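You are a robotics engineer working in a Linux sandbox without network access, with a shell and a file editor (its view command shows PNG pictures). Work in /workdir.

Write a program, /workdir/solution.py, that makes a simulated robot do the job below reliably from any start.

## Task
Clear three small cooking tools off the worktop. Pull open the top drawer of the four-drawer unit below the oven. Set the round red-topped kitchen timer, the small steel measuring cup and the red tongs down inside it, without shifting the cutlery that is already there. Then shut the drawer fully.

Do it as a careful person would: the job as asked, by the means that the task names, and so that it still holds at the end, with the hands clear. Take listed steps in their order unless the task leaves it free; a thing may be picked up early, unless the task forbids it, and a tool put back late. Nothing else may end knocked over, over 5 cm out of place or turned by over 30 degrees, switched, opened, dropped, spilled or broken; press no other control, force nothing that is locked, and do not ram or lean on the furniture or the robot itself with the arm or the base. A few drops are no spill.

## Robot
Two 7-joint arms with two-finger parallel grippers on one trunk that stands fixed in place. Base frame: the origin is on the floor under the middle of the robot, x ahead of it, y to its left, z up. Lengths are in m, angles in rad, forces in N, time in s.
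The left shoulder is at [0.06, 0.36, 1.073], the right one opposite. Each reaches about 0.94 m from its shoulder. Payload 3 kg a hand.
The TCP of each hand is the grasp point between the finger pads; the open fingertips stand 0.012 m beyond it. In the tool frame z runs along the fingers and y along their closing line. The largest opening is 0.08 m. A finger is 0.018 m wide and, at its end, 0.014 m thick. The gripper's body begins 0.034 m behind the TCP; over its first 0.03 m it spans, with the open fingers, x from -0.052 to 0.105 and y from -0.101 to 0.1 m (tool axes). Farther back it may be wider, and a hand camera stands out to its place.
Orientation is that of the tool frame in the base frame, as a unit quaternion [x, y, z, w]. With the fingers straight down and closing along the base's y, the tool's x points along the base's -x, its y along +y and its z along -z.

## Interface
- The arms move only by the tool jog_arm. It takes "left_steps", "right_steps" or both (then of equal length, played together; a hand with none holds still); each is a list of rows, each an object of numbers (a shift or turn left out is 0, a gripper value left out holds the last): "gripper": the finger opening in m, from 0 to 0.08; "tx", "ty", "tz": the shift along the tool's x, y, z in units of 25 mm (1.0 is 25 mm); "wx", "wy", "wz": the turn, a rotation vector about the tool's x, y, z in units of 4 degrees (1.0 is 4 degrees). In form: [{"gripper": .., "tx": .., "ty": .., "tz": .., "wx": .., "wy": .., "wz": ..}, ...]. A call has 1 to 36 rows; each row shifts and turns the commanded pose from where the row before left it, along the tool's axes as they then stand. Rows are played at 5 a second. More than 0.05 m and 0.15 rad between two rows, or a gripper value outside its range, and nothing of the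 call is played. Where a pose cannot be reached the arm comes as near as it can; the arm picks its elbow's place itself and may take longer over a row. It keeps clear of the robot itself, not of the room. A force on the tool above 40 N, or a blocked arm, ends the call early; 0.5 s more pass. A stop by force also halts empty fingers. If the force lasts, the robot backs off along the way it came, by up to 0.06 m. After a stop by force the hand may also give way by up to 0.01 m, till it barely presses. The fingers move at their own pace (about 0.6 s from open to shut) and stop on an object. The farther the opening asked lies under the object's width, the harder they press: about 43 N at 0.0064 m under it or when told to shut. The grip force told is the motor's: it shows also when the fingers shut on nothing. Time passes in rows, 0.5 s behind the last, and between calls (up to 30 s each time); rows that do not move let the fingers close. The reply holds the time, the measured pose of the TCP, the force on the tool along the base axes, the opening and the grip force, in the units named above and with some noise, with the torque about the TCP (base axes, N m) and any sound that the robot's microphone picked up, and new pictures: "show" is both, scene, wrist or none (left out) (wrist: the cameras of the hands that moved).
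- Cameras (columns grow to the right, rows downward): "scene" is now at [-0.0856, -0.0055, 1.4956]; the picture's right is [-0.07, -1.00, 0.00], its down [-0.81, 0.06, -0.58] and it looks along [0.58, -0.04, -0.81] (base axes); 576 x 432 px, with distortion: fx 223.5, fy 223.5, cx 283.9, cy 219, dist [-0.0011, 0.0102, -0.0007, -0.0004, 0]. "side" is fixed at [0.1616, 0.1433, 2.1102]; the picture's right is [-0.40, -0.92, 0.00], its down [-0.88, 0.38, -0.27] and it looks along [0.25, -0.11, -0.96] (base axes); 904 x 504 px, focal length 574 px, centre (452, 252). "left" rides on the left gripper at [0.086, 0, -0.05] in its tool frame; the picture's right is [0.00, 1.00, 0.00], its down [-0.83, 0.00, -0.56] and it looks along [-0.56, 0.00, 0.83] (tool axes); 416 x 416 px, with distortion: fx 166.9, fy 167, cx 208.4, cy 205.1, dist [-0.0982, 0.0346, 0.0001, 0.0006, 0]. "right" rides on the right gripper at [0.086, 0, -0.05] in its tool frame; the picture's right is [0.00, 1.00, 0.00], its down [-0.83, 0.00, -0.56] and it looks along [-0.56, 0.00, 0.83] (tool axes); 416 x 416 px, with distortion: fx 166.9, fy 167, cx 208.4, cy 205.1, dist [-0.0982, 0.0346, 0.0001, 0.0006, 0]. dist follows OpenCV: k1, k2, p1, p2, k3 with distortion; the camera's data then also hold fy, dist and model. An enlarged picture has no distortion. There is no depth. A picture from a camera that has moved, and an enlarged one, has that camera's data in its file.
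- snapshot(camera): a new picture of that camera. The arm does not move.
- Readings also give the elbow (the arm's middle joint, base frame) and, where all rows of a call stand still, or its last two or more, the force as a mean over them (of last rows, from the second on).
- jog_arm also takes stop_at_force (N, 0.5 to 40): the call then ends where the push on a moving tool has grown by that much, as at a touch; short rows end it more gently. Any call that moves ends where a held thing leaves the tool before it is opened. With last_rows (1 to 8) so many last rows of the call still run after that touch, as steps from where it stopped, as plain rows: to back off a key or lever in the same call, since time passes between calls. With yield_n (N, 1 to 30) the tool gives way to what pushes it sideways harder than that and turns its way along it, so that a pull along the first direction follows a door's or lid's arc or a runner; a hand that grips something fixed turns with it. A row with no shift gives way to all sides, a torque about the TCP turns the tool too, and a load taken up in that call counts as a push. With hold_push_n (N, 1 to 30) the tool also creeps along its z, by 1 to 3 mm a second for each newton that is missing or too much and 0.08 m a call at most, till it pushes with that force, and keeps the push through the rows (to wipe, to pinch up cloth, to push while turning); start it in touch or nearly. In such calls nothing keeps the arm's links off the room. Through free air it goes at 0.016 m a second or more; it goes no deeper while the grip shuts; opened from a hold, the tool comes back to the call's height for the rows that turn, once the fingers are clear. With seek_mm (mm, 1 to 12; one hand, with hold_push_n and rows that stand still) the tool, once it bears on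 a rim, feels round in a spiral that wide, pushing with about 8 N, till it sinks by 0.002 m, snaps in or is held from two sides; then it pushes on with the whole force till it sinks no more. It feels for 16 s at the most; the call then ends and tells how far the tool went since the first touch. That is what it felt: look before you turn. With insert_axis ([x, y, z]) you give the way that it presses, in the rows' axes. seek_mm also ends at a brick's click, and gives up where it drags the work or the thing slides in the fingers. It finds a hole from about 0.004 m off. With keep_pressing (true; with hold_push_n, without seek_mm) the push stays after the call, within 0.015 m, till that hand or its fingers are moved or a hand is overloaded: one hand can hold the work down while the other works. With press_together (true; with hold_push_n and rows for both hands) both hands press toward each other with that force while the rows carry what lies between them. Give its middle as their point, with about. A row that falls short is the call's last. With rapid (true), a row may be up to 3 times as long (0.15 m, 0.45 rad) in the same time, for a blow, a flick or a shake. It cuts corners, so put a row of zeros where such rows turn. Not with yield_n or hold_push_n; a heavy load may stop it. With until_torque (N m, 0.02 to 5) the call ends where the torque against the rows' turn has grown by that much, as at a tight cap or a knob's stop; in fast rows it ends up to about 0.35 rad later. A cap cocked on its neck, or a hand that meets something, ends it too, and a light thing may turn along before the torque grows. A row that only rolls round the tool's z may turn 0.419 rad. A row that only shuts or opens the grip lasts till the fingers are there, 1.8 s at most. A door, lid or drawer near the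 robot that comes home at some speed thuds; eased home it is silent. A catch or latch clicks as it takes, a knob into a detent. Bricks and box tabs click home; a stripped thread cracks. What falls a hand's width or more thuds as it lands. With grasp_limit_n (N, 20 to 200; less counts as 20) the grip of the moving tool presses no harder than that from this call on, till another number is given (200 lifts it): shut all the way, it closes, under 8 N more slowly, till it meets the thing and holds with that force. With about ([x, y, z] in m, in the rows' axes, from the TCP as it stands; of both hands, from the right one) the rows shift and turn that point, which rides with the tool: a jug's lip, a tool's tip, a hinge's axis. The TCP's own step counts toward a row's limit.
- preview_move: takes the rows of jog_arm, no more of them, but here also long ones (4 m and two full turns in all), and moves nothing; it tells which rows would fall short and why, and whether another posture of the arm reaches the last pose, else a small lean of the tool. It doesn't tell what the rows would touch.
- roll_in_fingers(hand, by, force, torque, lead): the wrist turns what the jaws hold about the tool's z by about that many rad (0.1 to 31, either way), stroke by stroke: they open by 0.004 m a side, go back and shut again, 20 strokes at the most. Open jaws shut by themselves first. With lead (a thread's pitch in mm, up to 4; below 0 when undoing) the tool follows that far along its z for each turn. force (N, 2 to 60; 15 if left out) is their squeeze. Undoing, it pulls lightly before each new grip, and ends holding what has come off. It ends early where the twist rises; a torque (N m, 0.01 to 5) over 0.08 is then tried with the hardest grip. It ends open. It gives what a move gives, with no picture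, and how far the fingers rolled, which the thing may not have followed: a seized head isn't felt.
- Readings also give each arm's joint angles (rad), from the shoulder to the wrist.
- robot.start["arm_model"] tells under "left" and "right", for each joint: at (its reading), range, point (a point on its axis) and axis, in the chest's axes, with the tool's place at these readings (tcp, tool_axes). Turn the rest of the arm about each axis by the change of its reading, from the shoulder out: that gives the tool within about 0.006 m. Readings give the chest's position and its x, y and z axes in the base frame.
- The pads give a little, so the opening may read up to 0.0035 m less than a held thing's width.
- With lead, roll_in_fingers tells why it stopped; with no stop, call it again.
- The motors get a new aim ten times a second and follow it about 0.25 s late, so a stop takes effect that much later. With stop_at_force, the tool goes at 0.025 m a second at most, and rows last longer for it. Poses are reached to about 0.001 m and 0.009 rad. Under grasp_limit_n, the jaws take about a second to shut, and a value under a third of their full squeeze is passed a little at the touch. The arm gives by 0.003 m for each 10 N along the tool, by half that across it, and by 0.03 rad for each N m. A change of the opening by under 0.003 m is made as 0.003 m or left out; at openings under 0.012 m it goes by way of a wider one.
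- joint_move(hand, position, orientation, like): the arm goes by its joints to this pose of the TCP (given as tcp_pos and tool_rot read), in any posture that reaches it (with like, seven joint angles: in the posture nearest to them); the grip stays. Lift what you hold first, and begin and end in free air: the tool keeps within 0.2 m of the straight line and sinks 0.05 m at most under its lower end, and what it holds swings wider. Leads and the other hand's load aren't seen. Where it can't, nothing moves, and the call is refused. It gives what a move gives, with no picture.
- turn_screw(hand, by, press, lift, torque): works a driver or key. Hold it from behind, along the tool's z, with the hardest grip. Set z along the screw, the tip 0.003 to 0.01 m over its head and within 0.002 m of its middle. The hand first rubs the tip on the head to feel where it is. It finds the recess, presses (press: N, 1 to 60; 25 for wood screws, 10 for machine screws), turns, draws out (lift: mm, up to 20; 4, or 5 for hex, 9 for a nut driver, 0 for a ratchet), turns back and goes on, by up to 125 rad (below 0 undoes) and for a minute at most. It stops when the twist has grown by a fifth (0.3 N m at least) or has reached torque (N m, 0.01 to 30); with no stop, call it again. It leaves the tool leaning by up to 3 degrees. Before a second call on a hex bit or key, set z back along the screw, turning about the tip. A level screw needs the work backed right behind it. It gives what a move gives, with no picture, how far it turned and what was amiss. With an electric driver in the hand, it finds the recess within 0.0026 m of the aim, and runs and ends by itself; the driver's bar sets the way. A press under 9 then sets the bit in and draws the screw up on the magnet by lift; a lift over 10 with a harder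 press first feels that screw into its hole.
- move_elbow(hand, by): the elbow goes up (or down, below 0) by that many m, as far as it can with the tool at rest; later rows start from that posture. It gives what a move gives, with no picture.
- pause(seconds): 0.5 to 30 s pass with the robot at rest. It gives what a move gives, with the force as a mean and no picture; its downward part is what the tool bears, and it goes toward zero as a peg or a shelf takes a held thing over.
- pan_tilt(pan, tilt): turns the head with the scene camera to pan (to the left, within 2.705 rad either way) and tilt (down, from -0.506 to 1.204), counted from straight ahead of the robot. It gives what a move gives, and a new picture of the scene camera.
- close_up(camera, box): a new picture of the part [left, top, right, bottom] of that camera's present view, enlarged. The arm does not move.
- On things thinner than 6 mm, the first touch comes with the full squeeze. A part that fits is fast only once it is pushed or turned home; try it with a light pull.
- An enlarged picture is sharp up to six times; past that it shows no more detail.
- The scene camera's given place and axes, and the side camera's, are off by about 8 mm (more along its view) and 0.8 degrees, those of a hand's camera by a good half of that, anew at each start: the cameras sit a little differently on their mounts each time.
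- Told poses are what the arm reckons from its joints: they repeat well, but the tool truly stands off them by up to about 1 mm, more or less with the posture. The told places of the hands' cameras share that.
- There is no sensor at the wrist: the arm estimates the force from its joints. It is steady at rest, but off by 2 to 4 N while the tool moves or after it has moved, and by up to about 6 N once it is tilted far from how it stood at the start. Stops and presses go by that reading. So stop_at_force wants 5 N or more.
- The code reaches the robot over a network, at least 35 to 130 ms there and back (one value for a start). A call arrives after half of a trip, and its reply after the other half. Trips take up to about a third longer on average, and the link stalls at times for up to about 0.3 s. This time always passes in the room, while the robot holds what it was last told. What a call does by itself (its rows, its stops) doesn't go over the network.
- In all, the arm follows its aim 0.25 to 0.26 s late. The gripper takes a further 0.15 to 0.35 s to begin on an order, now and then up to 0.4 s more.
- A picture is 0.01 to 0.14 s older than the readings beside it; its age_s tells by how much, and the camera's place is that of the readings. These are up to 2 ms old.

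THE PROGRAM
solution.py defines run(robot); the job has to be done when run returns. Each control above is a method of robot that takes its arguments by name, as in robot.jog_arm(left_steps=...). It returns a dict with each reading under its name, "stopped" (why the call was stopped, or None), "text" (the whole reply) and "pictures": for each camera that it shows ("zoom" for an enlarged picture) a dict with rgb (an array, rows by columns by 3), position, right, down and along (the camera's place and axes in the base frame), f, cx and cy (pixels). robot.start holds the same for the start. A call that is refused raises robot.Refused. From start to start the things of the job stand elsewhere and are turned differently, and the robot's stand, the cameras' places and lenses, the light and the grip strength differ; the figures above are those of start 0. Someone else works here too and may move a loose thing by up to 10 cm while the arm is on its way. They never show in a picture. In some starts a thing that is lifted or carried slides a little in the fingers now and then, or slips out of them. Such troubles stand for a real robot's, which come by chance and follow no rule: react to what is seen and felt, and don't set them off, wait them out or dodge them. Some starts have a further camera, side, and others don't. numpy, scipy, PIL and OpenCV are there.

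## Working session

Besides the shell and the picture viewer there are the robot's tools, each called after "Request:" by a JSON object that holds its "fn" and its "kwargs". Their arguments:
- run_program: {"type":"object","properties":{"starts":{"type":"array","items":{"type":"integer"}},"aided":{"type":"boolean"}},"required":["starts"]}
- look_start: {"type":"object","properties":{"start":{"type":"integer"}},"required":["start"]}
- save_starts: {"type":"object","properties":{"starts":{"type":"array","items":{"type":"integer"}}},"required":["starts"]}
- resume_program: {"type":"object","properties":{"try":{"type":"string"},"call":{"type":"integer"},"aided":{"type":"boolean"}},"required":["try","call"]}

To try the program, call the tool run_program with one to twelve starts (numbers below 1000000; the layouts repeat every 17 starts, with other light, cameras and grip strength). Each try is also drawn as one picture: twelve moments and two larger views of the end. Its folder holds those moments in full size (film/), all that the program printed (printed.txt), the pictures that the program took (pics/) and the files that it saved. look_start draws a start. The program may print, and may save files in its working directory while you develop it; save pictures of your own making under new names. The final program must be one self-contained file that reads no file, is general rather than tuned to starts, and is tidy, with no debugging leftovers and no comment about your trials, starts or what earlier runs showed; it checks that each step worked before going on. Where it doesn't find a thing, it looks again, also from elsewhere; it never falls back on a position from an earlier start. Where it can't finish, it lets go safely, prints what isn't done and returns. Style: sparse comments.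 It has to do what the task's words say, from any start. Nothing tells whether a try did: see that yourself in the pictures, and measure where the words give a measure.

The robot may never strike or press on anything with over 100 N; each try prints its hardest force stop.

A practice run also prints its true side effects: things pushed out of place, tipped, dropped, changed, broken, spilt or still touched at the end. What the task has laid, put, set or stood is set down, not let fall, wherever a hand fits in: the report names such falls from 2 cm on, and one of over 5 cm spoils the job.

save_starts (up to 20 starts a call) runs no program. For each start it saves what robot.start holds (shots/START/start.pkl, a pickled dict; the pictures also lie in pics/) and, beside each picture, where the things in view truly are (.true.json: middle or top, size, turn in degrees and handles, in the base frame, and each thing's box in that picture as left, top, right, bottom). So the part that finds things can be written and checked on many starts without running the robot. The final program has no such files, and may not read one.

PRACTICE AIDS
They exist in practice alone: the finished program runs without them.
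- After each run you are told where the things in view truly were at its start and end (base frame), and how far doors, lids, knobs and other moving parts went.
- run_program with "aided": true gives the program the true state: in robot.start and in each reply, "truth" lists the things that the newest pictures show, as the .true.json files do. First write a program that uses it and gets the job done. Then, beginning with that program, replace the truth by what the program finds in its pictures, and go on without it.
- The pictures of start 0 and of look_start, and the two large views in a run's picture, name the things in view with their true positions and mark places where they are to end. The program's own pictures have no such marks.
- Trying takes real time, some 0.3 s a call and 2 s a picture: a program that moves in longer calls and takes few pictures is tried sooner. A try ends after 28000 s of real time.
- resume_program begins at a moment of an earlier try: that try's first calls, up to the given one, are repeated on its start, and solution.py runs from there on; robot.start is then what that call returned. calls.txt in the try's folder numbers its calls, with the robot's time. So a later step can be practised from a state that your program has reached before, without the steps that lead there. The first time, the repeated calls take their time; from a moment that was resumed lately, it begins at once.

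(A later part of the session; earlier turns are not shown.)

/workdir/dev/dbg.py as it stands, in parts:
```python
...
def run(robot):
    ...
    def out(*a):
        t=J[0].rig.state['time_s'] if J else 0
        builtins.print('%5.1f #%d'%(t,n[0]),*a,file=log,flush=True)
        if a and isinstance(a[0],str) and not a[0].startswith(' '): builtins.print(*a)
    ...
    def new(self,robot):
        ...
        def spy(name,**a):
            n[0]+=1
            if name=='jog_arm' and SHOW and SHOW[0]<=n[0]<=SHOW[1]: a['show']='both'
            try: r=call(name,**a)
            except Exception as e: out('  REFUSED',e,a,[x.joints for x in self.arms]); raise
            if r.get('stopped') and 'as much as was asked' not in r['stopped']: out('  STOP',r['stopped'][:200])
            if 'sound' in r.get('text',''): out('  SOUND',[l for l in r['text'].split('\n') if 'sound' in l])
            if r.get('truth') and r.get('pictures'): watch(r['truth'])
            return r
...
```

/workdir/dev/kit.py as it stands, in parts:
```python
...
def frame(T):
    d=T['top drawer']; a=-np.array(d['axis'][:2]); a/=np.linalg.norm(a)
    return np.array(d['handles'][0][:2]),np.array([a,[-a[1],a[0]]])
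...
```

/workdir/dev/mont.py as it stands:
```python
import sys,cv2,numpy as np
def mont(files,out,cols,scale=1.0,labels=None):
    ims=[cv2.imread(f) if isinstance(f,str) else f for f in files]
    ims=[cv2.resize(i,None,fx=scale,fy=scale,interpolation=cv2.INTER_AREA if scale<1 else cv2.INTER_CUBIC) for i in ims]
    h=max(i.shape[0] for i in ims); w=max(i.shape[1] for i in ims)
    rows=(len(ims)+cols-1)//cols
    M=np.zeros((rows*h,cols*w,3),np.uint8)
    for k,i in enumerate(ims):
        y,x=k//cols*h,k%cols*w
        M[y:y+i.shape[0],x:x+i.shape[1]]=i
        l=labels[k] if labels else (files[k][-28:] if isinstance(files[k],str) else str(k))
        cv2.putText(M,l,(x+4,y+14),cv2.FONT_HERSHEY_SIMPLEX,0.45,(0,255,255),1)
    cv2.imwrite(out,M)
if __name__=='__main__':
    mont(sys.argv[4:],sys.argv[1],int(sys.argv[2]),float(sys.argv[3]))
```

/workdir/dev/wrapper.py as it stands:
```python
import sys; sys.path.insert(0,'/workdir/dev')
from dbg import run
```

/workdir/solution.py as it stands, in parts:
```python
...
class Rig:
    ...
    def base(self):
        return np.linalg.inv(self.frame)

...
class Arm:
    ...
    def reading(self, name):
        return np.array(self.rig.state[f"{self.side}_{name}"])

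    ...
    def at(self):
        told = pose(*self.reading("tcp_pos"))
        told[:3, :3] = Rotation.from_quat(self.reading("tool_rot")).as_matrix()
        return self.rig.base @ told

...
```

Request:
{"fn": "run_program", "kwargs": {"starts": [102,103,104,105,106,107,108,109,110,111,112,113]}}

```text
start 102: the program crashed; ended at 183 s after 104 calls; force stops 0; side effects: none; picture: runs/026_start102/film.png
truly, at the start (base frame, m): top drawer middle [0.862, -0.215, 0.779], slid to 0.0 (shut 0.0, open 0.475); kitchen timer middle [0.652, -0.01, 0.927], turned 155.0 degrees; measuring cup middle [0.697, 0.371, 0.936], turned -166.0 degrees; tongs middle [0.843, -0.012, 0.925], turned -14.0 degrees; pot holder middle [0.735, -0.335, 0.916]; dial middle [0.652, -0.01, 0.958], turned to 0.0 degrees (shut 0.0, open 355.0)
truly, at the end (base frame, m): top drawer middle [0.862, -0.215, 0.779], slid to 0.0 (shut 0.0, open 0.475); kitchen timer middle [0.652, -0.01, 0.927], turned 155.0 degrees; measuring cup middle [0.697, 0.371, 0.936], turned -166.0 degrees; tongs middle [0.843, -0.012, 0.925], turned -14.0 degrees
truly, parts that move: top drawer slides from 0 (shut) to 475 (open) mm: 0 at the start, 0 to 3.6 on the way, 0 at the end; dial turns from 0 (shut) to 355 (open) degrees: 0 at the start, 0 to 0 on the way, 0 at the end; oven door turns from 0 (shut) to 88 (open) degrees: 0 at the start, 0 to 0 on the way, 0 at the end; second drawer slides from 0 (shut) to 475 (open) mm: 0 at the start, 0 to 0 on the way, 0 at the end; third drawer slides from 0 (shut) to 475 (open) mm: 0 at the start, 0 to 0 on the way, 0 at the end
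Trying again: the drawer slipped from the fingers.
Trying again: the fingers missed the drawer.
Trying again: the fingers missed the drawer.
Trying again: the fingers missed the drawer.
Trying again: the fingers missed the drawer.
Trying again: the fingers missed the drawer.
Trying again: the fingers missed the drawer.
Trying again: the fingers missed the drawer.
Stopped: the drawer could not be opened.
Traceback (most recent call last):
  File "solution.py", line 1435, in run
    undone = job.left_undone()
  File "solution.py", line 1426, in left_undone
    return undone + ["the drawer not shut"] * (self.opened > 0)
                    ~~~~~~~~~~~~~~~~~~~~~~~~^~~~~~~~~~~~~~~~~~~
TypeError: can't multiply sequence by non-int of type 'numpy.bool'

start 103: the program ran to its end; ended at 396 s after 189 calls; force stops 0; side effects: none; picture: runs/026_start103/film.png
truly, at the start (base frame, m): top drawer middle [1.044, 0.104, 0.779], slid to 0.0 (shut 0.0, open 0.475); kitchen timer middle [0.555, 0.383, 0.927], turned 74.0 degrees; measuring cup middle [0.459, 0.585, 0.936], turned 83.0 degrees; tongs middle [0.768, 0.179, 0.925], turned -115.0 degrees; dial middle [0.555, 0.383, 0.958], turned to 0.0 degrees (shut 0.0, open 355.0)
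truly, at the end (base frame, m): top drawer middle [1.044, 0.103, 0.779], slid to 0.0008 (shut 0.0, open 0.475); kitchen timer middle [1.048, 0.26, 0.778], turned 107.0 degrees; measuring cup middle [0.97, 0.304, 0.786], turned -135.0 degrees; tongs middle [1.149, 0.229, 0.775], turned -70.0 degrees
truly, parts that move: top drawer slides from 0 (shut) to 475 (open) mm: 0 at the start, 0 to 464.6 on the way, 0.8 at the end; dial turns from 0 (shut) to 355 (open) degrees: 0 at the start, 0 to 0.1 on the way, 0.1 at the end; oven door turns from 0 (shut) to 88 (open) degrees: 0 at the start, 0 to 0 on the way, 0 at the end; second drawer slides from 0 (shut) to 475 (open) mm: 0 at the start, 0 to 0 on the way, 0 at the end; third drawer slides from 0 (shut) to 475 (open) mm: 0 at the start, 0 to 0 on the way, 0 at the end; right base cupboard door turns from 0 (shut) to 108 (open) degrees: 0 at the start, 0 to 0 on the way, 0 at the end
All three are in the drawer and it is shut.

start 104: the program ran to its end; ended at 411 s after 193 calls; force stops 0; side effects: none; picture: runs/026_start104/film.png
truly, at the start (base frame, m): top drawer middle [0.973, 0.033, 0.779], slid to 0.0 (shut 0.0, open 0.475); kitchen timer middle [0.585, 0.404, 0.927], turned 96.0 degrees; measuring cup middle [0.577, 0.191, 0.936], turned -157.0 degrees; tongs middle [0.701, 0.107, 0.925], turned -148.0 degrees; dial middle [0.585, 0.404, 0.958], turned to 0.0 degrees (shut 0.0, open 355.0)
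truly, at the end (base frame, m): top drawer middle [0.973, 0.033, 0.779], slid to -0.0 (shut 0.0, open 0.475); kitchen timer middle [1.004, 0.242, 0.778], turned 96.0 degrees; measuring cup middle [1.173, 0.014, 0.786], turned -157.0 degrees; tongs middle [1.03, 0.148, 0.775], turned -46.0 degrees
truly, parts that move: top drawer slides from 0 (shut) to 475 (open) mm: 0 at the start, 0 to 465.2 on the way, -0 at the end; dial turns from 0 (shut) to 355 (open) degrees: 0 at the start, 0 to 0 on the way, 0 at the end; oven door turns from 0 (shut) to 88 (open) degrees: 0 at the start, 0 to 0 on the way, 0 at the end; second drawer slides from 0 (shut) to 475 (open) mm: 0 at the start, 0 to 0 on the way, 0 at the end; third drawer slides from 0 (shut) to 475 (open) mm: 0 at the start, 0 to 0 on the way, 0 at the end
All three are in the drawer and it is shut.

start 105: the program ran to its end; ended at 434 s after 208 calls; force stops 0; side effects: none; picture: runs/026_start105/film.png
truly, at the start (base frame, m): top drawer middle [0.862, -0.215, 0.779], slid to 0.0 (shut 0.0, open 0.475); kitchen timer middle [0.821, 0.142, 0.927], turned 93.0 degrees; measuring cup middle [0.784, 0.281, 0.936], turned -147.0 degrees; tongs middle [0.804, -0.01, 0.925], turned -9.0 degrees; dial middle [0.821, 0.142, 0.958], turned to 0.0 degrees (shut 0.0, open 355.0); pot holder middle [0.735, -0.335, 0.916]
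truly, at the end (base frame, m): top drawer middle [0.862, -0.215, 0.779], slid to 0.0 (shut 0.0, open 0.475); kitchen timer middle [0.988, -0.154, 0.778], turned 14.0 degrees; measuring cup middle [0.956, -0.074, 0.786], turned -157.0 degrees; tongs middle [0.98, -0.291, 0.775], turned -73.0 degrees
truly, parts that move: top drawer slides from 0 (shut) to 475 (open) mm: 0 at the start, 0 to 462.5 on the way, 0 at the end; dial turns from 0 (shut) to 355 (open) degrees: 0 at the start, 0 to 0 on the way, 0 at the end; oven door turns from 0 (shut) to 88 (open) degrees: 0 at the start, 0 to 0 on the way, 0 at the end; second drawer slides from 0 (shut) to 475 (open) mm: 0 at the start, 0 to 0 on the way, 0 at the end; third drawer slides from 0 (shut) to 475 (open) mm: 0 at the start, 0 to 0 on the way, 0 at the end; oven temperature dial turns from 0 (shut) to 250 (open) degrees: 0 at the start, 0 to 0 on the way, 0 at the end; oven mode dial turns from 0 (shut) to 120 (open) degrees: 0 at the start, 0 to 0 on the way, 0 at the end
Trying again: the right hand was stopped: stopped in row 6 (right hand): the held thing left the tool; the commanded pose is now the measured one.
All three are in the drawer and it is shut.

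start 106: the program ran to its end; ended at 378 s after 186 calls; force stops 0; side effects: none; picture: runs/026_start106/film.png
truly, at the start (base frame, m): top drawer middle [0.938, 0.281, 0.779], slid to 0.0 (shut 0.0, open 0.475); kitchen timer middle [0.445, 0.507, 0.927], turned 111.0 degrees; measuring cup middle [0.501, 0.703, 0.936], turned 166.0 degrees; tongs middle [0.602, 0.448, 0.925], turned 76.0 degrees; dial middle [0.445, 0.507, 0.958], turned to 0.0 degrees (shut 0.0, open 355.0)
truly, at the end (base frame, m): top drawer middle [0.938, 0.281, 0.779], slid to -0.0 (shut 0.0, open 0.475); kitchen timer middle [1.01, 0.441, 0.778], turned 104.0 degrees; measuring cup middle [0.913, 0.454, 0.786], turned -127.0 degrees; tongs middle [1.101, 0.305, 0.775], turned -30.0 degrees
truly, parts that move: top drawer slides from 0 (shut) to 475 (open) mm: 0 at the start, 0 to 470.8 on the way, -0 at the end; dial turns from 0 (shut) to 355 (open) degrees: 0 at the start, 0 to 0.1 on the way, 0.1 at the end; oven door turns from 0 (shut) to 88 (open) degrees: 0 at the start, 0 to 0 on the way, 0 at the end; second drawer slides from 0 (shut) to 475 (open) mm: 0 at the start, 0 to 0 on the way, 0 at the end; third drawer slides from 0 (shut) to 475 (open) mm: 0 at the start, 0 to 0 on the way, 0 at the end
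Trying again: the timer had been moved.
All three are in the drawer and it is shut.

start 107: the program ran to its end; ended at 385 s after 186 calls; force stops 0; side effects: none; picture: runs/026_start107/film.png
truly, at the start (base frame, m): top drawer middle [0.973, 0.245, 0.779], slid to 0.0 (shut 0.0, open 0.475); kitchen timer middle [0.663, 0.363, 0.927], turned 15.0 degrees; measuring cup middle [0.502, 0.626, 0.936], turned -93.0 degrees; tongs middle [0.735, 0.459, 0.925], turned -45.0 degrees; dial middle [0.663, 0.363, 0.958], turned to 0.0 degrees (shut 0.0, open 355.0)
truly, at the end (base frame, m): top drawer middle [0.973, 0.245, 0.779], slid to -0.0 (shut 0.0, open 0.475); kitchen timer middle [1.011, 0.397, 0.778], turned 15.0 degrees; measuring cup middle [0.937, 0.446, 0.786], turned -104.0 degrees; tongs middle [1.121, 0.295, 0.775], turned -17.0 degrees
truly, parts that move: top drawer slides from 0 (shut) to 475 (open) mm: 0 at the start, 0 to 468.6 on the way, -0 at the end; dial turns from 0 (shut) to 355 (open) degrees: 0 at the start, 0 to 0.1 on the way, 0.1 at the end; oven door turns from 0 (shut) to 88 (open) degrees: 0 at the start, 0 to 0 on the way, 0 at the end; second drawer slides from 0 (shut) to 475 (open) mm: 0 at the start, 0 to 0 on the way, 0 at the end; third drawer slides from 0 (shut) to 475 (open) mm: 0 at the start, 0 to 0 on the way, 0 at the end
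All three are in the drawer and it is shut.

start 108: the program ran to its end; ended at 353 s after 179 calls; force stops 0; side effects: none; picture: runs/026_start108/film.png
truly, at the start (base frame, m): top drawer middle [0.761, 0.316, 0.779], slid to 0.0 (shut 0.0, open 0.475); kitchen timer middle [0.465, 0.474, 0.927], turned -48.0 degrees; measuring cup middle [0.247, 0.688, 0.936], turned -13.0 degrees; tongs middle [0.523, 0.53, 0.925], turned -45.0 degrees; dial middle [0.465, 0.474, 0.958], turned to 0.0 degrees (shut 0.0, open 355.0); pot holder middle [0.757, 0.141, 0.916]
truly, at the end (base frame, m): top drawer middle [0.761, 0.316, 0.779], slid to 0.0 (shut 0.0, open 0.475); kitchen timer middle [0.663, 0.232, 0.778], turned 140.0 degrees; measuring cup middle [0.862, 0.299, 0.786], turned -109.0 degrees; tongs middle [0.715, 0.361, 0.783], turned -41.0 degrees
truly, parts that move: top drawer slides from 0 (shut) to 475 (open) mm: 0 at the start, 0 to 338.2 on the way, 0 at the end; dial turns from 0 (shut) to 355 (open) degrees: 0 at the start, 0 to 0.1 on the way, 0.1 at the end; oven door turns from 0 (shut) to 88 (open) degrees: 0 at the start, 0 to 0 on the way, 0 at the end; oven mode dial turns from 0 (shut) to 120 (open) degrees: 0 at the start, 0 to 0 on the way, 0 at the end; oven timer dial turns from 0 (shut) to 270 (open) degrees: 0 at the start, 0 to 0 on the way, 0 at the end; oven temperature dial turns from 0 (shut) to 250 (open) degrees: 0 at the start, 0 to 0 on the way, 0 at the end; second drawer slides from 0 (shut) to 475 (open) mm: 0 at the start, 0 to 0 on the way, 0 at the end; third drawer slides from 0 (shut) to 475 (open) mm: 0 at the start, 0 to 0 on the way, 0 at the end
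All three are in the drawer and it is shut.

start 109: the program ran to its end; ended at 394 s after 189 calls; force stops 0; side effects: none; picture: runs/026_start109/film.png
truly, at the start (base frame, m): top drawer middle [0.973, 0.174, 0.779], slid to 0.0 (shut 0.0, open 0.475); kitchen timer middle [0.644, 0.351, 0.927], turned -105.0 degrees; measuring cup middle [0.414, 0.538, 0.936], turned 45.0 degrees; tongs middle [0.753, 0.274, 0.925], turned 29.0 degrees; dial middle [0.644, 0.351, 0.958], turned to 0.0 degrees (shut 0.0, open 355.0)
truly, at the end (base frame, m): top drawer middle [0.973, 0.174, 0.779], slid to 0.0002 (shut 0.0, open 0.475); kitchen timer middle [0.953, 0.396, 0.778], turned -104.0 degrees; measuring cup middle [1.014, 0.341, 0.786], turned -127.0 degrees; tongs middle [1.141, 0.204, 0.775], turned -20.0 degrees
truly, parts that move: top drawer slides from 0 (shut) to 475 (open) mm: 0 at the start, 0 to 463.7 on the way, 0.2 at the end; dial turns from 0 (shut) to 355 (open) degrees: 0 at the start, 0 to 0 on the way, 0 at the end; oven door turns from 0 (shut) to 88 (open) degrees: 0 at the start, 0 to 0 on the way, 0 at the end; second drawer slides from 0 (shut) to 475 (open) mm: 0 at the start, 0 to 0 on the way, 0 at the end; third drawer slides from 0 (shut) to 475 (open) mm: 0 at the start, 0 to 0 on the way, 0 at the end
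All three are in the drawer and it is shut.

start 110: the program ran to its end; ended at 477 s after 250 calls; force stops 0; side effects: none; picture: runs/026_start110/film.png
truly, at the start (base frame, m): top drawer middle [0.903, 0.316, 0.779], slid to 0.0 (shut 0.0, open 0.475); kitchen timer middle [0.742, 0.49, 0.927], turned -38.0 degrees; measuring cup middle [0.372, 0.761, 0.936], turned -146.0 degrees; tongs middle [0.533, 0.6, 0.925], turned 51.0 degrees; dial middle [0.742, 0.49, 0.958], turned to 0.0 degrees (shut 0.0, open 355.0)
truly, at the end (base frame, m): top drawer middle [0.903, 0.316, 0.779], slid to -0.0 (shut 0.0, open 0.475); kitchen timer middle [1.087, 0.373, 0.778], turned -38.0 degrees; measuring cup middle [0.894, 0.485, 0.786], turned -119.0 degrees; tongs middle [1.008, 0.343, 0.775], turned 133.0 degrees
truly, parts that move: top drawer slides from 0 (shut) to 475 (open) mm: 0 at the start, 0 to 469.2 on the way, -0 at the end; dial turns from 0 (shut) to 355 (open) degrees: 0 at the start, 0 to 0.1 on the way, 0.1 at the end; oven door turns from 0 (shut) to 88 (open) degrees: 0 at the start, 0 to 0 on the way, 0 at the end; oven rack slides from 0 (shut) to 160 (open) mm: 0 at the start, 0 to 0 on the way, 0 at the end; second drawer slides from 0 (shut) to 475 (open) mm: 0 at the start, 0 to 0 on the way, 0 at the end; third drawer slides from 0 (shut) to 475 (open) mm: 0 at the start, 0 to 0 on the way, 0 at the end; oven mode dial turns from 0 (shut) to 120 (open) degrees: 0 at the start, 0 to 0 on the way, 0 at the end
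Trying again: the left hand was stopped: stopped in row 5 (left hand): the held thing left the tool; the commanded pose is now the measured one.
Trying again: the left hand was stopped: stopped in row 5 (left hand): the held thing left the tool; the commanded pose is now the measured one.
Trying again: the left hand was stopped: stopped in row 5 (left hand): the held thing left the tool; the commanded pose is now the measured one.
All three are in the drawer and it is shut.

start 111: the program ran to its end; ended at 408 s after 199 calls; force stops 0; side effects: none; picture: runs/026_start111/film.png
truly, at the start (base frame, m): top drawer middle [1.044, 0.104, 0.779], slid to 0.0 (shut 0.0, open 0.475); kitchen timer middle [0.725, 0.187, 0.927], turned 82.0 degrees; measuring cup middle [0.564, 0.332, 0.936], turned -70.0 degrees; tongs middle [0.826, 0.276, 0.925], turned -39.0 degrees; dial middle [0.725, 0.187, 0.958], turned to 0.0 degrees (shut 0.0, open 355.0)
truly, at the end (base frame, m): top drawer middle [1.044, 0.104, 0.779], slid to -0.0 (shut 0.0, open 0.475); kitchen timer middle [1.192, 0.229, 0.778], turned 82.0 degrees; measuring cup middle [1.232, 0.127, 0.786], turned -124.0 degrees; tongs middle [1.092, 0.232, 0.775], turned -52.0 degrees
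truly, parts that move: top drawer slides from 0 (shut) to 475 (open) mm: 0 at the start, 0 to 468.8 on the way, -0 at the end; dial turns from 0 (shut) to 355 (open) degrees: 0 at the start, 0 to 0 on the way, 0 at the end; oven door turns from 0 (shut) to 88 (open) degrees: 0 at the start, 0 to 0 on the way, 0 at the end; second drawer slides from 0 (shut) to 475 (open) mm: 0 at the start, 0 to 0 on the way, 0 at the end; third drawer slides from 0 (shut) to 475 (open) mm: 0 at the start, 0 to 0 on the way, 0 at the end
All three are in the drawer and it is shut.

start 112: the program crashed; ended at 646 s after 363 calls; force stops 0; side effects: teaspoon was pushed out of place; picture: runs/026_start112/film.png
truly, at the start (base frame, m): top drawer middle [0.832, 0.174, 0.779], slid to 0.0 (shut 0.0, open 0.475); kitchen timer middle [0.558, 0.39, 0.927], turned 143.0 degrees; measuring cup middle [0.459, 0.513, 0.936], turned 123.0 degrees; tongs middle [0.639, 0.313, 0.925], turned 53.0 degrees; dial middle [0.558, 0.39, 0.958], turned to 0.0 degrees (shut 0.0, open 355.0); pot holder middle [0.827, 0.0, 0.916]; wooden spatula middle [0.707, 0.552, 0.916], turned 39.0 degrees
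truly, at the end (base frame, m): top drawer middle [0.81, 0.152, 0.779], slid to 0.0317 (shut 0.0, open 0.475); kitchen timer middle [0.784, 0.355, 0.778], turned 151.0 degrees; measuring cup middle [0.833, 0.319, 0.786], turned -175.0 degrees; tongs middle [0.586, 0.148, 0.842], turned -38.0 degrees
truly, parts that move: top drawer slides from 0 (shut) to 475 (open) mm: 0 at the start, 0 to 430.4 on the way, 31.7 at the end; dial turns from 0 (shut) to 355 (open) degrees: 0 at the start, 0 to 0.3 on the way, 0.3 at the end; oven door turns from 0 (shut) to 88 (open) degrees: 0 at the start, 0 to 0 on the way, 0 at the end; oven mode dial turns from 0 (shut) to 120 (open) degrees: 0 at the start, 0 to 0 on the way, 0 at the end; oven temperature dial turns from 0 (shut) to 250 (open) degrees: 0 at the start, 0 to 0 on the way, 0 at the end; oven timer dial turns from 0 (shut) to 270 (open) degrees: 0 at the start, 0 to 0 on the way, 0 at the end; oven rack slides from 0 (shut) to 160 (open) mm: 0 at the start, 0 to 0 on the way, 0 at the end; second drawer slides from 0 (shut) to 475 (open) mm: 0 at the start, 0 to 0 on the way, 0 at the end
Trying again: the left hand was stopped: stopped in row 5 (left hand): the held thing left the tool; the commanded pose is now the measured one.
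Trying again: the left hand was stopped: stopped in row 22 (left hand): the held thing left the tool; the commanded pose is now the measured one.
Trying again: the right hand was stopped: stopped in row 11 (right hand): the held thing left the tool; the commanded pose is now the measured one.
Could not see the tongs anywhere.
Could not see the tongs anywhere.
Trying again: the drawer stopped short.
Trying again: the drawer stopped short.
Trying again: the drawer stopped short.
Trying again: the drawer stopped short.
Trying again: the drawer stopped short.
Traceback (most recent call last):
  File "solution.py", line 1435, in run
    undone = job.left_undone()
  File "solution.py", line 1426, in left_undone
    return undone + ["the drawer not shut"] * (self.opened > 0)
                    ~~~~~~~~~~~~~~~~~~~~~~~~^~~~~~~~~~~~~~~~~~~
TypeError: can't multiply sequence by non-int of type 'numpy.bool'

start 113: the program ran to its end; ended at 367 s after 176 calls; force stops 0; side effects: none; picture: runs/026_start113/film.png
truly, at the start (base frame, m): top drawer middle [0.938, 0.21, 0.779], slid to 0.0 (shut 0.0, open 0.475); kitchen timer middle [0.66, 0.295, 0.927], turned -97.0 degrees; measuring cup middle [0.542, 0.421, 0.936], turned 140.0 degrees; tongs middle [0.7, 0.41, 0.925], turned 133.0 degrees; dial middle [0.66, 0.295, 0.958], turned to 0.0 degrees (shut 0.0, open 355.0)
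truly, at the end (base frame, m): top drawer middle [0.938, 0.21, 0.779], slid to 0.0003 (shut 0.0, open 0.475); kitchen timer middle [0.976, 0.34, 0.778], turned -94.0 degrees; measuring cup middle [0.922, 0.396, 0.786], turned -127.0 degrees; tongs middle [1.12, 0.259, 0.775], turned -9.0 degrees
truly, parts that move: top drawer slides from 0 (shut) to 475 (open) mm: 0 at the start, 0 to 468.8 on the way, 0.3 at the end; dial turns from 0 (shut) to 355 (open) degrees: 0 at the start, 0 to 0 on the way, 0 at the end; oven door turns from 0 (shut) to 88 (open) degrees: 0 at the start, 0 to 0 on the way, 0 at the end; second drawer slides from 0 (shut) to 475 (open) mm: 0 at the start, 0 to 0 on the way, 0 at the end; third drawer slides from 0 (shut) to 475 (open) mm: 0 at the start, 0 to 0 on the way, 0 at the end
All three are in the drawer and it is shut.
```

View /workdir/runs/026_start102/film.png

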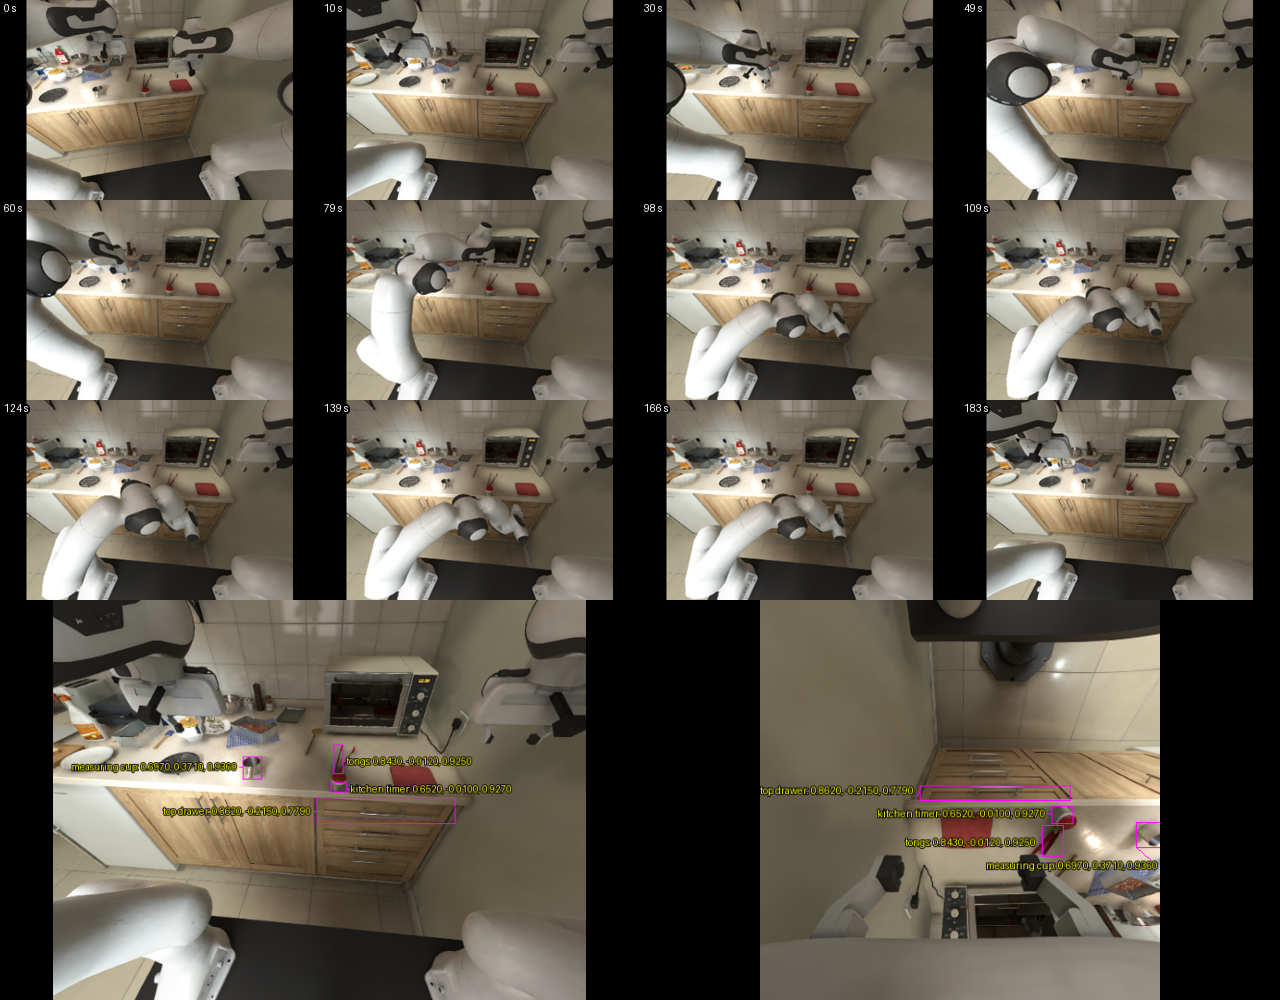

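View /workdir/runs/026_start112/film.png

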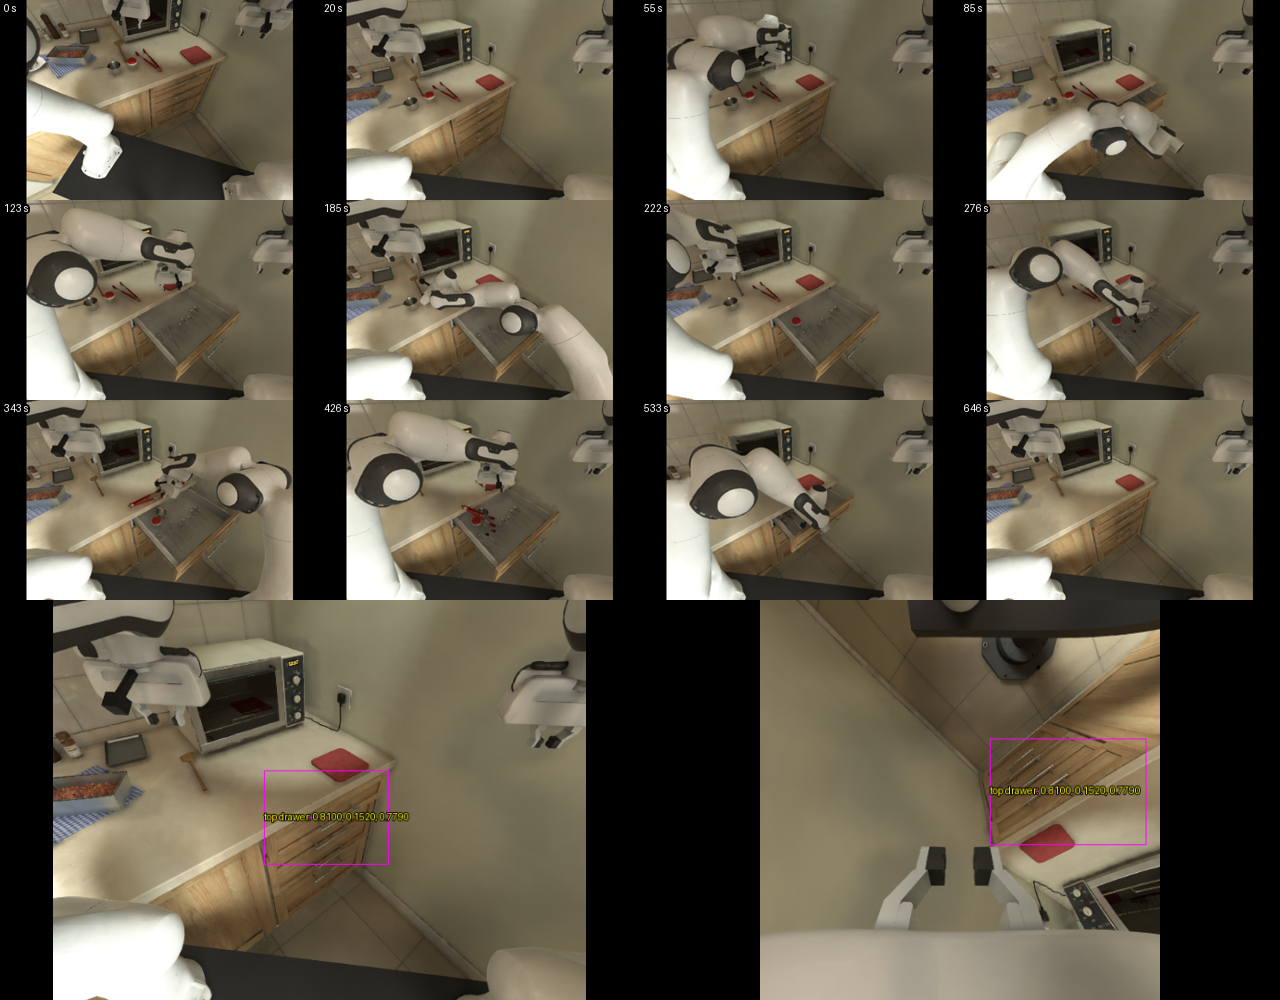

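```bash
cd /workdir/runs; ls 026_start102 026_start102/pics | head -60; sed -n 38,62p 026_start102/calls.txt
```

```text
026_start102:
calls.txt
film
film.png
pics
printed.txt
solution.py

026_start102/pics:
000_left.json
000_left.png
000_right.json
000_right.png
000_scene.json
000_scene.png
000_side.json
000_side.png
008_scene.json
008_scene.png
009_zoom.json
009_zoom.png
011_left.json
011_left.png
012_right.json
012_right.png
016_left.json
016_left.png
017_zoom.json
017_zoom.png
019_left.json
019_left.png
020_zoom.json
020_zoom.png
021_left.json
021_left.png
022_zoom.json
022_zoom.png
027_left.json
027_left.png
028_zoom.json
028_zoom.png
031_left.json
031_left.png
032_zoom.json
032_zoom.png
034_left.json
034_left.png
036_zoom.json
036_zoom.png
039_left.json
039_left.png
040_zoom.json
040_zoom.png
044_left.json
044_left.png
045_zoom.json
045_zoom.png
38 80.7 s joint_move
39 82.4 s joint_move
40 84.1 s joint_move
41 85.8 s joint_move
42 87.6 s joint_move
43 88.8 s joint_move
44 88.8 s preview_move
45 90.0 s jog_arm
46 92.6 s jog_arm
47 93.8 s jog_arm
48 96.7 s jog_arm
49 97.8 s jog_arm
50 99.0 s jog_arm
51 100.0 s jog_arm
52 103.5 s joint_move
53 103.5 s preview_move
54 104.3 s jog_arm
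55 106.9 s jog_arm
56 108.3 s jog_arm
57 109.4 s jog_arm
58 110.4 s jog_arm
59 114.0 s joint_move
60 114.0 s preview_move
61 114.8 s jog_arm
62 117.4 s jog_arm
```

```bash
cd /workdir/dev; python3 - <<'EOF'
import glob,cv2,os
from mont import mont
r='026_start112'
calls=[l.split() for l in open(f'/workdir/runs/{r}/calls.txt')]
ups=[(int(c[0]),c[1]) for c in calls if c[-1]=='close_up']; zs=sorted(glob.glob(f'/workdir/runs/{r}/pics/*_zoom.png'))
sel=[(u,z) for u,z in zip(ups,zs) if 215<float(u[1])<440]
print([(u,os.path.basename(z)) for u,z in sel])
mont([cv2.imread(z) for u,z in sel][:20],'m1.png',5,0.7,[f'{u[0]} {u[1]}' for u,z in sel][:20])
EOF
cat > e.py <<'EOF'
s=open('dbg.py').read()
if 'FORCE' not in s:
    s=s.replace("""            if 'sound' in r""","""            if name=='jog_arm' and self.contents is None and TF[0] is not None:
                for x in self.arms:
                    if x.side+'_steps' in a and x.at[2,3]<0.9: out('  FORCE',x.side,(np.linalg.inv(TF[0])@self.rig.frame@x.at)[:3,3]*1000,x.width,x.reading('gripper_force'),self.rig.base[:3,:3]@x.reading('force'))
            if 'sound' in r""")
    open('dbg.py','w').write(s)
EOF
python3 e.py; cp wrapper.py ../solution.py
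```

```text
[((101, '219.7'), '122_zoom.png'), ((104, '222.4'), '126_zoom.png'), ((125, '248.9'), '149_zoom.png'), ((148, '291.2'), '175_zoom.png'), ((151, '294.4'), '178_zoom.png'), ((172, '322.4'), '200_zoom.png'), ((175, '325.5'), '204_zoom.png'), ((201, '360.9'), '232_zoom.png'), ((204, '364.5'), '235_zoom.png'), ((207, '369.6'), '238_zoom.png'), ((210, '374.7'), '241_zoom.png'), ((214, '382.1'), '246_zoom.png'), ((218, '391.0'), '250_zoom.png'), ((222, '397.5'), '254_zoom.png'), ((226, '405.0'), '259_zoom.png'), ((230, '412.5'), '263_zoom.png'), ((234, '419.4'), '267_zoom.png'), ((237, '425.9'), '271_zoom.png'), ((241, '430.0'), '275_zoom.png'), ((244, '432.6'), '278_zoom.png'), ((247, '436.9'), '281_zoom.png')]
```

View /workdir/dev/m1.png

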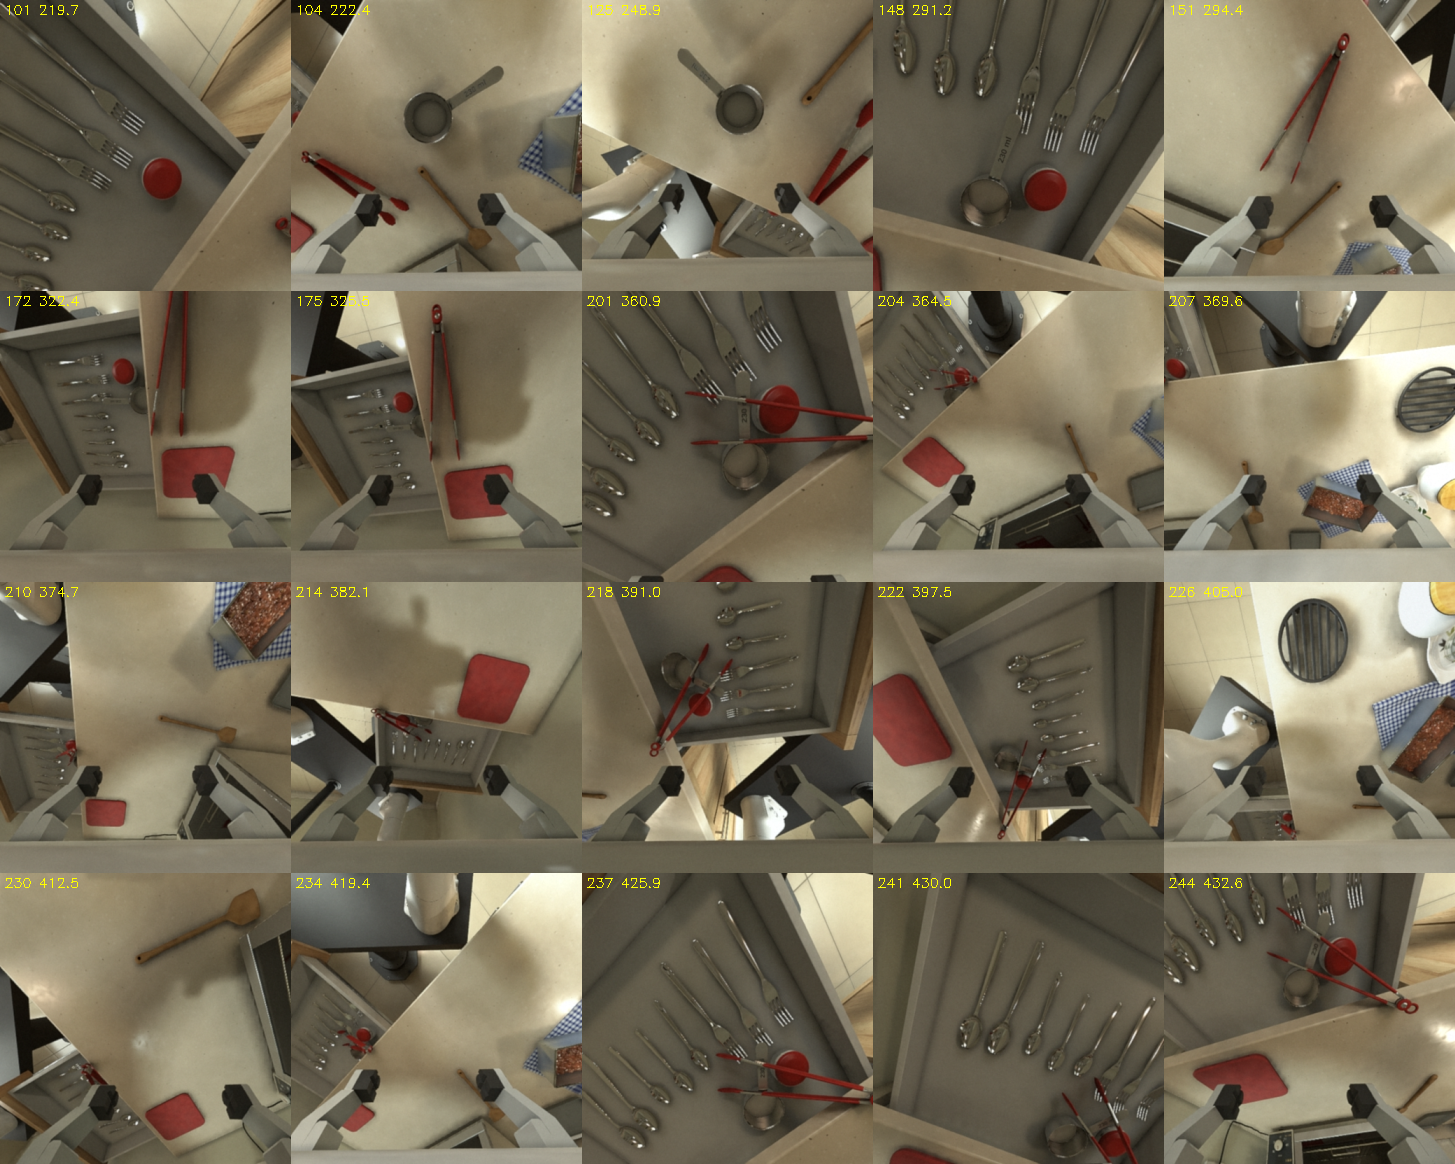

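Request:
{"fn": "run_program", "kwargs": {"starts": [102], "aided": true}}

```text
start 102: the program ran to its end; ended at 172 s after 103 calls; force stops 2, the hardest at 40 N; side effects: none; picture: runs/027_start102/film.png
truly, at the start (base frame, m): top drawer middle [0.862, -0.215, 0.779], slid to 0.0 (shut 0.0, open 0.475); kitchen timer middle [0.652, -0.01, 0.927], turned 155.0 degrees; measuring cup middle [0.697, 0.371, 0.936], turned -166.0 degrees; tongs middle [0.843, -0.012, 0.925], turned -14.0 degrees; pot holder middle [0.735, -0.335, 0.916]; dial middle [0.652, -0.01, 0.958], turned to 0.0 degrees (shut 0.0, open 355.0)
truly, at the end (base frame, m): top drawer middle [0.862, -0.215, 0.779], slid to -0.0 (shut 0.0, open 0.475); kitchen timer middle [0.652, -0.01, 0.927], turned 155.0 degrees; measuring cup middle [0.697, 0.371, 0.936], turned -166.0 degrees; tongs middle [0.843, -0.012, 0.925], turned -14.0 degrees
truly, parts that move: top drawer slides from 0 (shut) to 475 (open) mm: 0 at the start, 0 to 0.4 on the way, -0 at the end; dial turns from 0 (shut) to 355 (open) degrees: 0 at the start, 0 to 0 on the way, 0 at the end; oven door turns from 0 (shut) to 88 (open) degrees: 0 at the start, 0 to 0 on the way, 0 at the end; second drawer slides from 0 (shut) to 475 (open) mm: 0 at the start, 0 to 0 on the way, 0 at the end; third drawer slides from 0 (shut) to 475 (open) mm: 0 at the start, 0 to 0 on the way, 0 at the end
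Trying again: the drawer slipped from the fingers.
Trying again: the fingers missed the drawer.
Trying again: the fingers missed the drawer.
Trying again: the fingers missed the drawer.
Trying again: the fingers missed the drawer.
Trying again: the fingers missed the drawer.
Trying again: the fingers missed the drawer.
Trying again: the fingers missed the drawer.
Stopped: the drawer could not be opened.
CRASH Traceback (most recent call last):
  File "/workdir/dev/dbg.py", line 55, in run
    try: sol.run(robot)
         ~~~~~~~^^^^^^^
  File "/workdir/dev/sol.py", line 1447, in run
    undone = job.left_undone()
  File "/workdir/dev/sol.py", line 1438, in left_undone
    return undone + ["the drawer not shut"] * (self.opened > 0)
                    ~~~~~~~~~~~~~~~~~~~~~~~~^~~~~~~~~~~~~~~~~~~
TypeError: can't multiply sequence by non-int of type 'numpy.bool'
```

```bash
cd /workdir/dev; grep -v "  find\|  shows" ../runs/027_start102/log.txt | cut -c1-220 | sed -n '1,32p;$p'; grep "frame error" ../runs/027_start102/log.txt
```

```text
  0.0 #0   TRUE kitchen timer [0.035 0.205 0.927] yaw 155 tilt 0
  0.0 #0   TRUE measuring cup [0.08  0.586 0.936] yaw -166 tilt 0
  0.0 #0   TRUE tongs [0.226 0.203 0.925] yaw -14 tilt 0
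  8.9 #8   kitchen 0.95
  8.9 #9   mount left 0.82
  8.9 #10   mount right 0.9
 28.9 #18   unit 0.37 0.69
 79.7 #44   FORCE left [-50.2  -3.5 808.3] 0.0409 0.2 [-0.5  2.1 -1.1]
 83.1 #45   FORCE left [ -0.6  -1.1 797.2] 0.0409 0.0 [0.8 3.  0.4]
 84.2 #46   FORCE left [ -0.8  -1.1 796.8] 0.0118 21.6 [ 0.   2.5 -0.1]
 87.5 #47   STOP stopped in row 13 (left hand): the force on the tool passed its limit at 40 N (the readings are from after the stop); the commanded pose is now the measured one
 87.5 #47   FORCE left [ -9.    1.4 798.6] 0.0117 22.2 [ 1.8  3.4 -1.7]
 89.2 #48   FORCE left [-18.8   3.  799.7] 0.0 13.3 [-0.6  2.3 -1.1]
 89.2 #48   slid left 0.0176 0.0
 90.4 #49   FORCE left [-18.8   3.1 799.6] 0.0414 0.2 [-0.9  2.2 -0.7]
 91.8 #50   FORCE left [-68.   -2.2 811.2] 0.0414 0.1 [ 0.8  3.1 -1.1]
 91.8 #50 Trying again: the drawer slipped from the fingers.
 94.8 #53   FORCE left [-65.9   4.1 812.1] 0.0414 0.1 [ 0.5  2.4 -1.1]
 97.4 #54   FORCE left [-19.2  -0.2 797.4] 0.0414 0.1 [-1.1  1.5 -1.1]
 98.8 #55   FORCE left [-19.9  -0.3 797.4] 0.0 11.0 [-1.   1.5  0.9]
 99.9 #56   FORCE left [-19.2   0.  797.3] 0.0408 0.0 [-0.1  1.7 -2.3]
101.1 #57   FORCE left [-66.7   4.7 812.8] 0.0408 0.1 [-0.2  2.6 -1.5]
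101.1 #57 Trying again: the fingers missed the drawer.
104.6 #60   FORCE left [-66.4 -34.4 812.3] 0.0408 0.1 [ 1.2  3.4 -1. ]
107.4 #61   FORCE left [-18.1 -29.7 797.3] 0.0408 0.2 [ 0.6  0.7 -1.3]
108.8 #62   FORCE left [-20.2 -30.6 796.8] 0.0 13.7 [-4.4  2.2  2.2]
110.2 #63   FORCE left [-18.  -30.3 796.9] 0.0405 0.0 [-0.4  1.9 -0.7]
111.3 #64   FORCE left [-65.7 -34.1 812.1] 0.0405 0.0 [ 0.6  1.6 -1. ]
111.3 #64 Trying again: the fingers missed the drawer.
114.9 #67   FORCE left [-66.2  34.  812.5] 0.0405 0.0 [-0.1  1.2 -1.2]
117.4 #68   FORCE left [-19.   30.6 796.6] 0.0405 0.0 [-2.2  1.9  0.1]
118.6 #69   FORCE left [-20.1  30.4 797. ] 0.0 14.7 [-1.2  3.   1.5]
172.1 #103   cpu 54
172.1 #103   frame error [-1.18  -0.071] 0.00
```

```bash
cd /workdir/dev; sed -n 40,50p ../runs/027_start102/calls.txt; cat > ../solution.py <<'EOF'
import numpy as np
from scipy.spatial.transform import Rotation as R
def run(robot):
    s=robot.start
    for i in range(16):
        M=R.from_quat(s['left_tool_rot']).as_matrix(); d=M.T@np.array([-0.0015,0,0])/0.025
        s=robot.jog_arm(left_steps=[dict(tx=float(d[0]),ty=float(d[1]),tz=float(d[2])),{},{}],show='both' if i%3==0 else 'none')
        t=[x['now'] for x in s.get('truth') or [] if x['name']=='top drawer']
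        print(i,s['left_tcp_pos'],s['left_force'],s['left_ft_torque'],s['left_gripper_width'],s['left_gripper_force'],t,s['stopped'] and s['stopped'][:40],[l for l in s['text'].split('\n') if 'sound' in l])
EOF
```

```text
40 75.2 s joint_move
41 77.3 s joint_move
42 78.5 s joint_move
43 78.6 s preview_move
44 79.7 s jog_arm
45 83.1 s jog_arm
46 84.2 s jog_arm
47 87.5 s jog_arm
48 89.2 s jog_arm
49 90.4 s jog_arm
50 91.8 s jog_arm
```

Request:
{"fn": "resume_program", "kwargs": {"try": "027_start102", "call": 46, "aided": true}}

```text
start 102: the program ran to its end; ended at 103 s after 16 calls; force stops 0; side effects: drawers drawer4 is still touched; picture: runs/028_start102/film.png
truly, at the start (base frame, m): top drawer middle [0.862, -0.215, 0.779], slid to 0.0 (shut 0.0, open 0.475); kitchen timer middle [0.652, -0.01, 0.927], turned 155.0 degrees; measuring cup middle [0.697, 0.371, 0.936], turned -166.0 degrees; tongs middle [0.843, -0.012, 0.925], turned -14.0 degrees; pot holder middle [0.735, -0.335, 0.916]; dial middle [0.652, -0.01, 0.958], turned to 0.0 degrees (shut 0.0, open 355.0)
truly, at the end (base frame, m): top drawer middle [0.858, -0.215, 0.779], slid to 0.0034 (shut 0.0, open 0.475); kitchen timer middle [0.652, -0.01, 0.927], turned 155.0 degrees; measuring cup middle [0.697, 0.371, 0.936], turned -166.0 degrees; tongs middle [0.843, -0.012, 0.925], turned -14.0 degrees; pot holder middle [0.735, -0.335, 0.916]; dial middle [0.652, -0.01, 0.958], turned to 0.0 degrees (shut 0.0, open 355.0); second drawer middle [0.862, -0.215, 0.635], slid to 0.0 (shut 0.0, open 0.475); third drawer middle [0.862, -0.215, 0.492], slid to 0.0 (shut 0.0, open 0.475)
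truly, parts that move: top drawer slides from 0 (shut) to 475 (open) mm: 0 at the start, 0 to 3.4 on the way, 3.4 at the end; dial turns from 0 (shut) to 355 (open) degrees: 0 at the start, 0 to 0 on the way, 0 at the end; oven door turns from 0 (shut) to 88 (open) degrees: 0 at the start, 0 to 0 on the way, 0 at the end; second drawer slides from 0 (shut) to 475 (open) mm: 0 at the start, 0 to 0 on the way, 0 at the end; third drawer slides from 0 (shut) to 475 (open) mm: 0 at the start, 0 to 0 on the way, 0 at the end
0 [0.6161, -0.216, 0.7968] [2.7, 2.3, -0.1] [0.0, 0.22, -0.26] 0.0117 22.2 [0.0] None []
1 [0.6157, -0.2159, 0.7968] [6.2, 0.8, -0.2] [0.0, 0.24, -0.2] 0.0117 21.9 [0.0004] None []
2 [0.6155, -0.2161, 0.7967] [8.4, -0.2, -0.2] [0.02, 0.2, -0.2] 0.0117 22.0 [0.0008] None []
3 [0.6151, -0.2161, 0.7967] [10.4, -1.1, 0.3] [-0.02, 0.25, -0.19] 0.0117 21.7 [0.0012] None []
4 [0.6144, -0.2159, 0.7968] [12.6, -2.2, -0.1] [-0.01, 0.18, -0.18] 0.0117 21.8 [0.0016] None []
5 [0.6138, -0.2159, 0.797] [14.2, -2.8, -0.4] [0.09, 0.21, -0.2] 0.0117 22.5 [0.0019] None []
6 [0.6128, -0.2156, 0.7972] [14.9, -2.0, -0.5] [0.04, 0.17, -0.19] 0.0117 22.0 [0.0021] None []
7 [0.6113, -0.2152, 0.7974] [15.3, -1.8, -0.2] [0.02, 0.08, -0.24] 0.0117 22.2 [0.0023] None []
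8 [0.6101, -0.2147, 0.7977] [16.9, -0.5, -1.0] [0.04, -0.03, -0.24] 0.0117 22.3 [0.0024] None []
9 [0.6091, -0.2146, 0.7978] [16.4, -0.2, -1.2] [0.08, -0.1, -0.22] 0.0118 22.4 [0.0027] None []
10 [0.6076, -0.2147, 0.798] [16.5, -0.8, 0.1] [0.1, -0.06, -0.13] 0.0117 22.0 [0.0028] None []
11 [0.6062, -0.2143, 0.7985] [16.6, -0.6, -0.4] [0.18, 0.13, -0.21] 0.0117 22.2 [0.0029] None []
12 [0.6051, -0.2143, 0.7988] [17.3, 1.2, -0.9] [0.02, 0.14, -0.19] 0.0117 22.2 [0.0031] None []
13 [0.6039, -0.2141, 0.7989] [17.1, 1.8, -2.2] [-0.04, 0.03, -0.36] 0.0117 21.9 [0.0032] None []
14 [0.6024, -0.2139, 0.799] [16.3, 1.6, -1.4] [-0.01, 0.19, -0.2] 0.0117 21.9 [0.0033] None []
15 [0.601, -0.2137, 0.7994] [17.1, 2.3, -0.6] [0.09, 0.09, -0.1] 0.0117 21.9 [0.0034] None []
```

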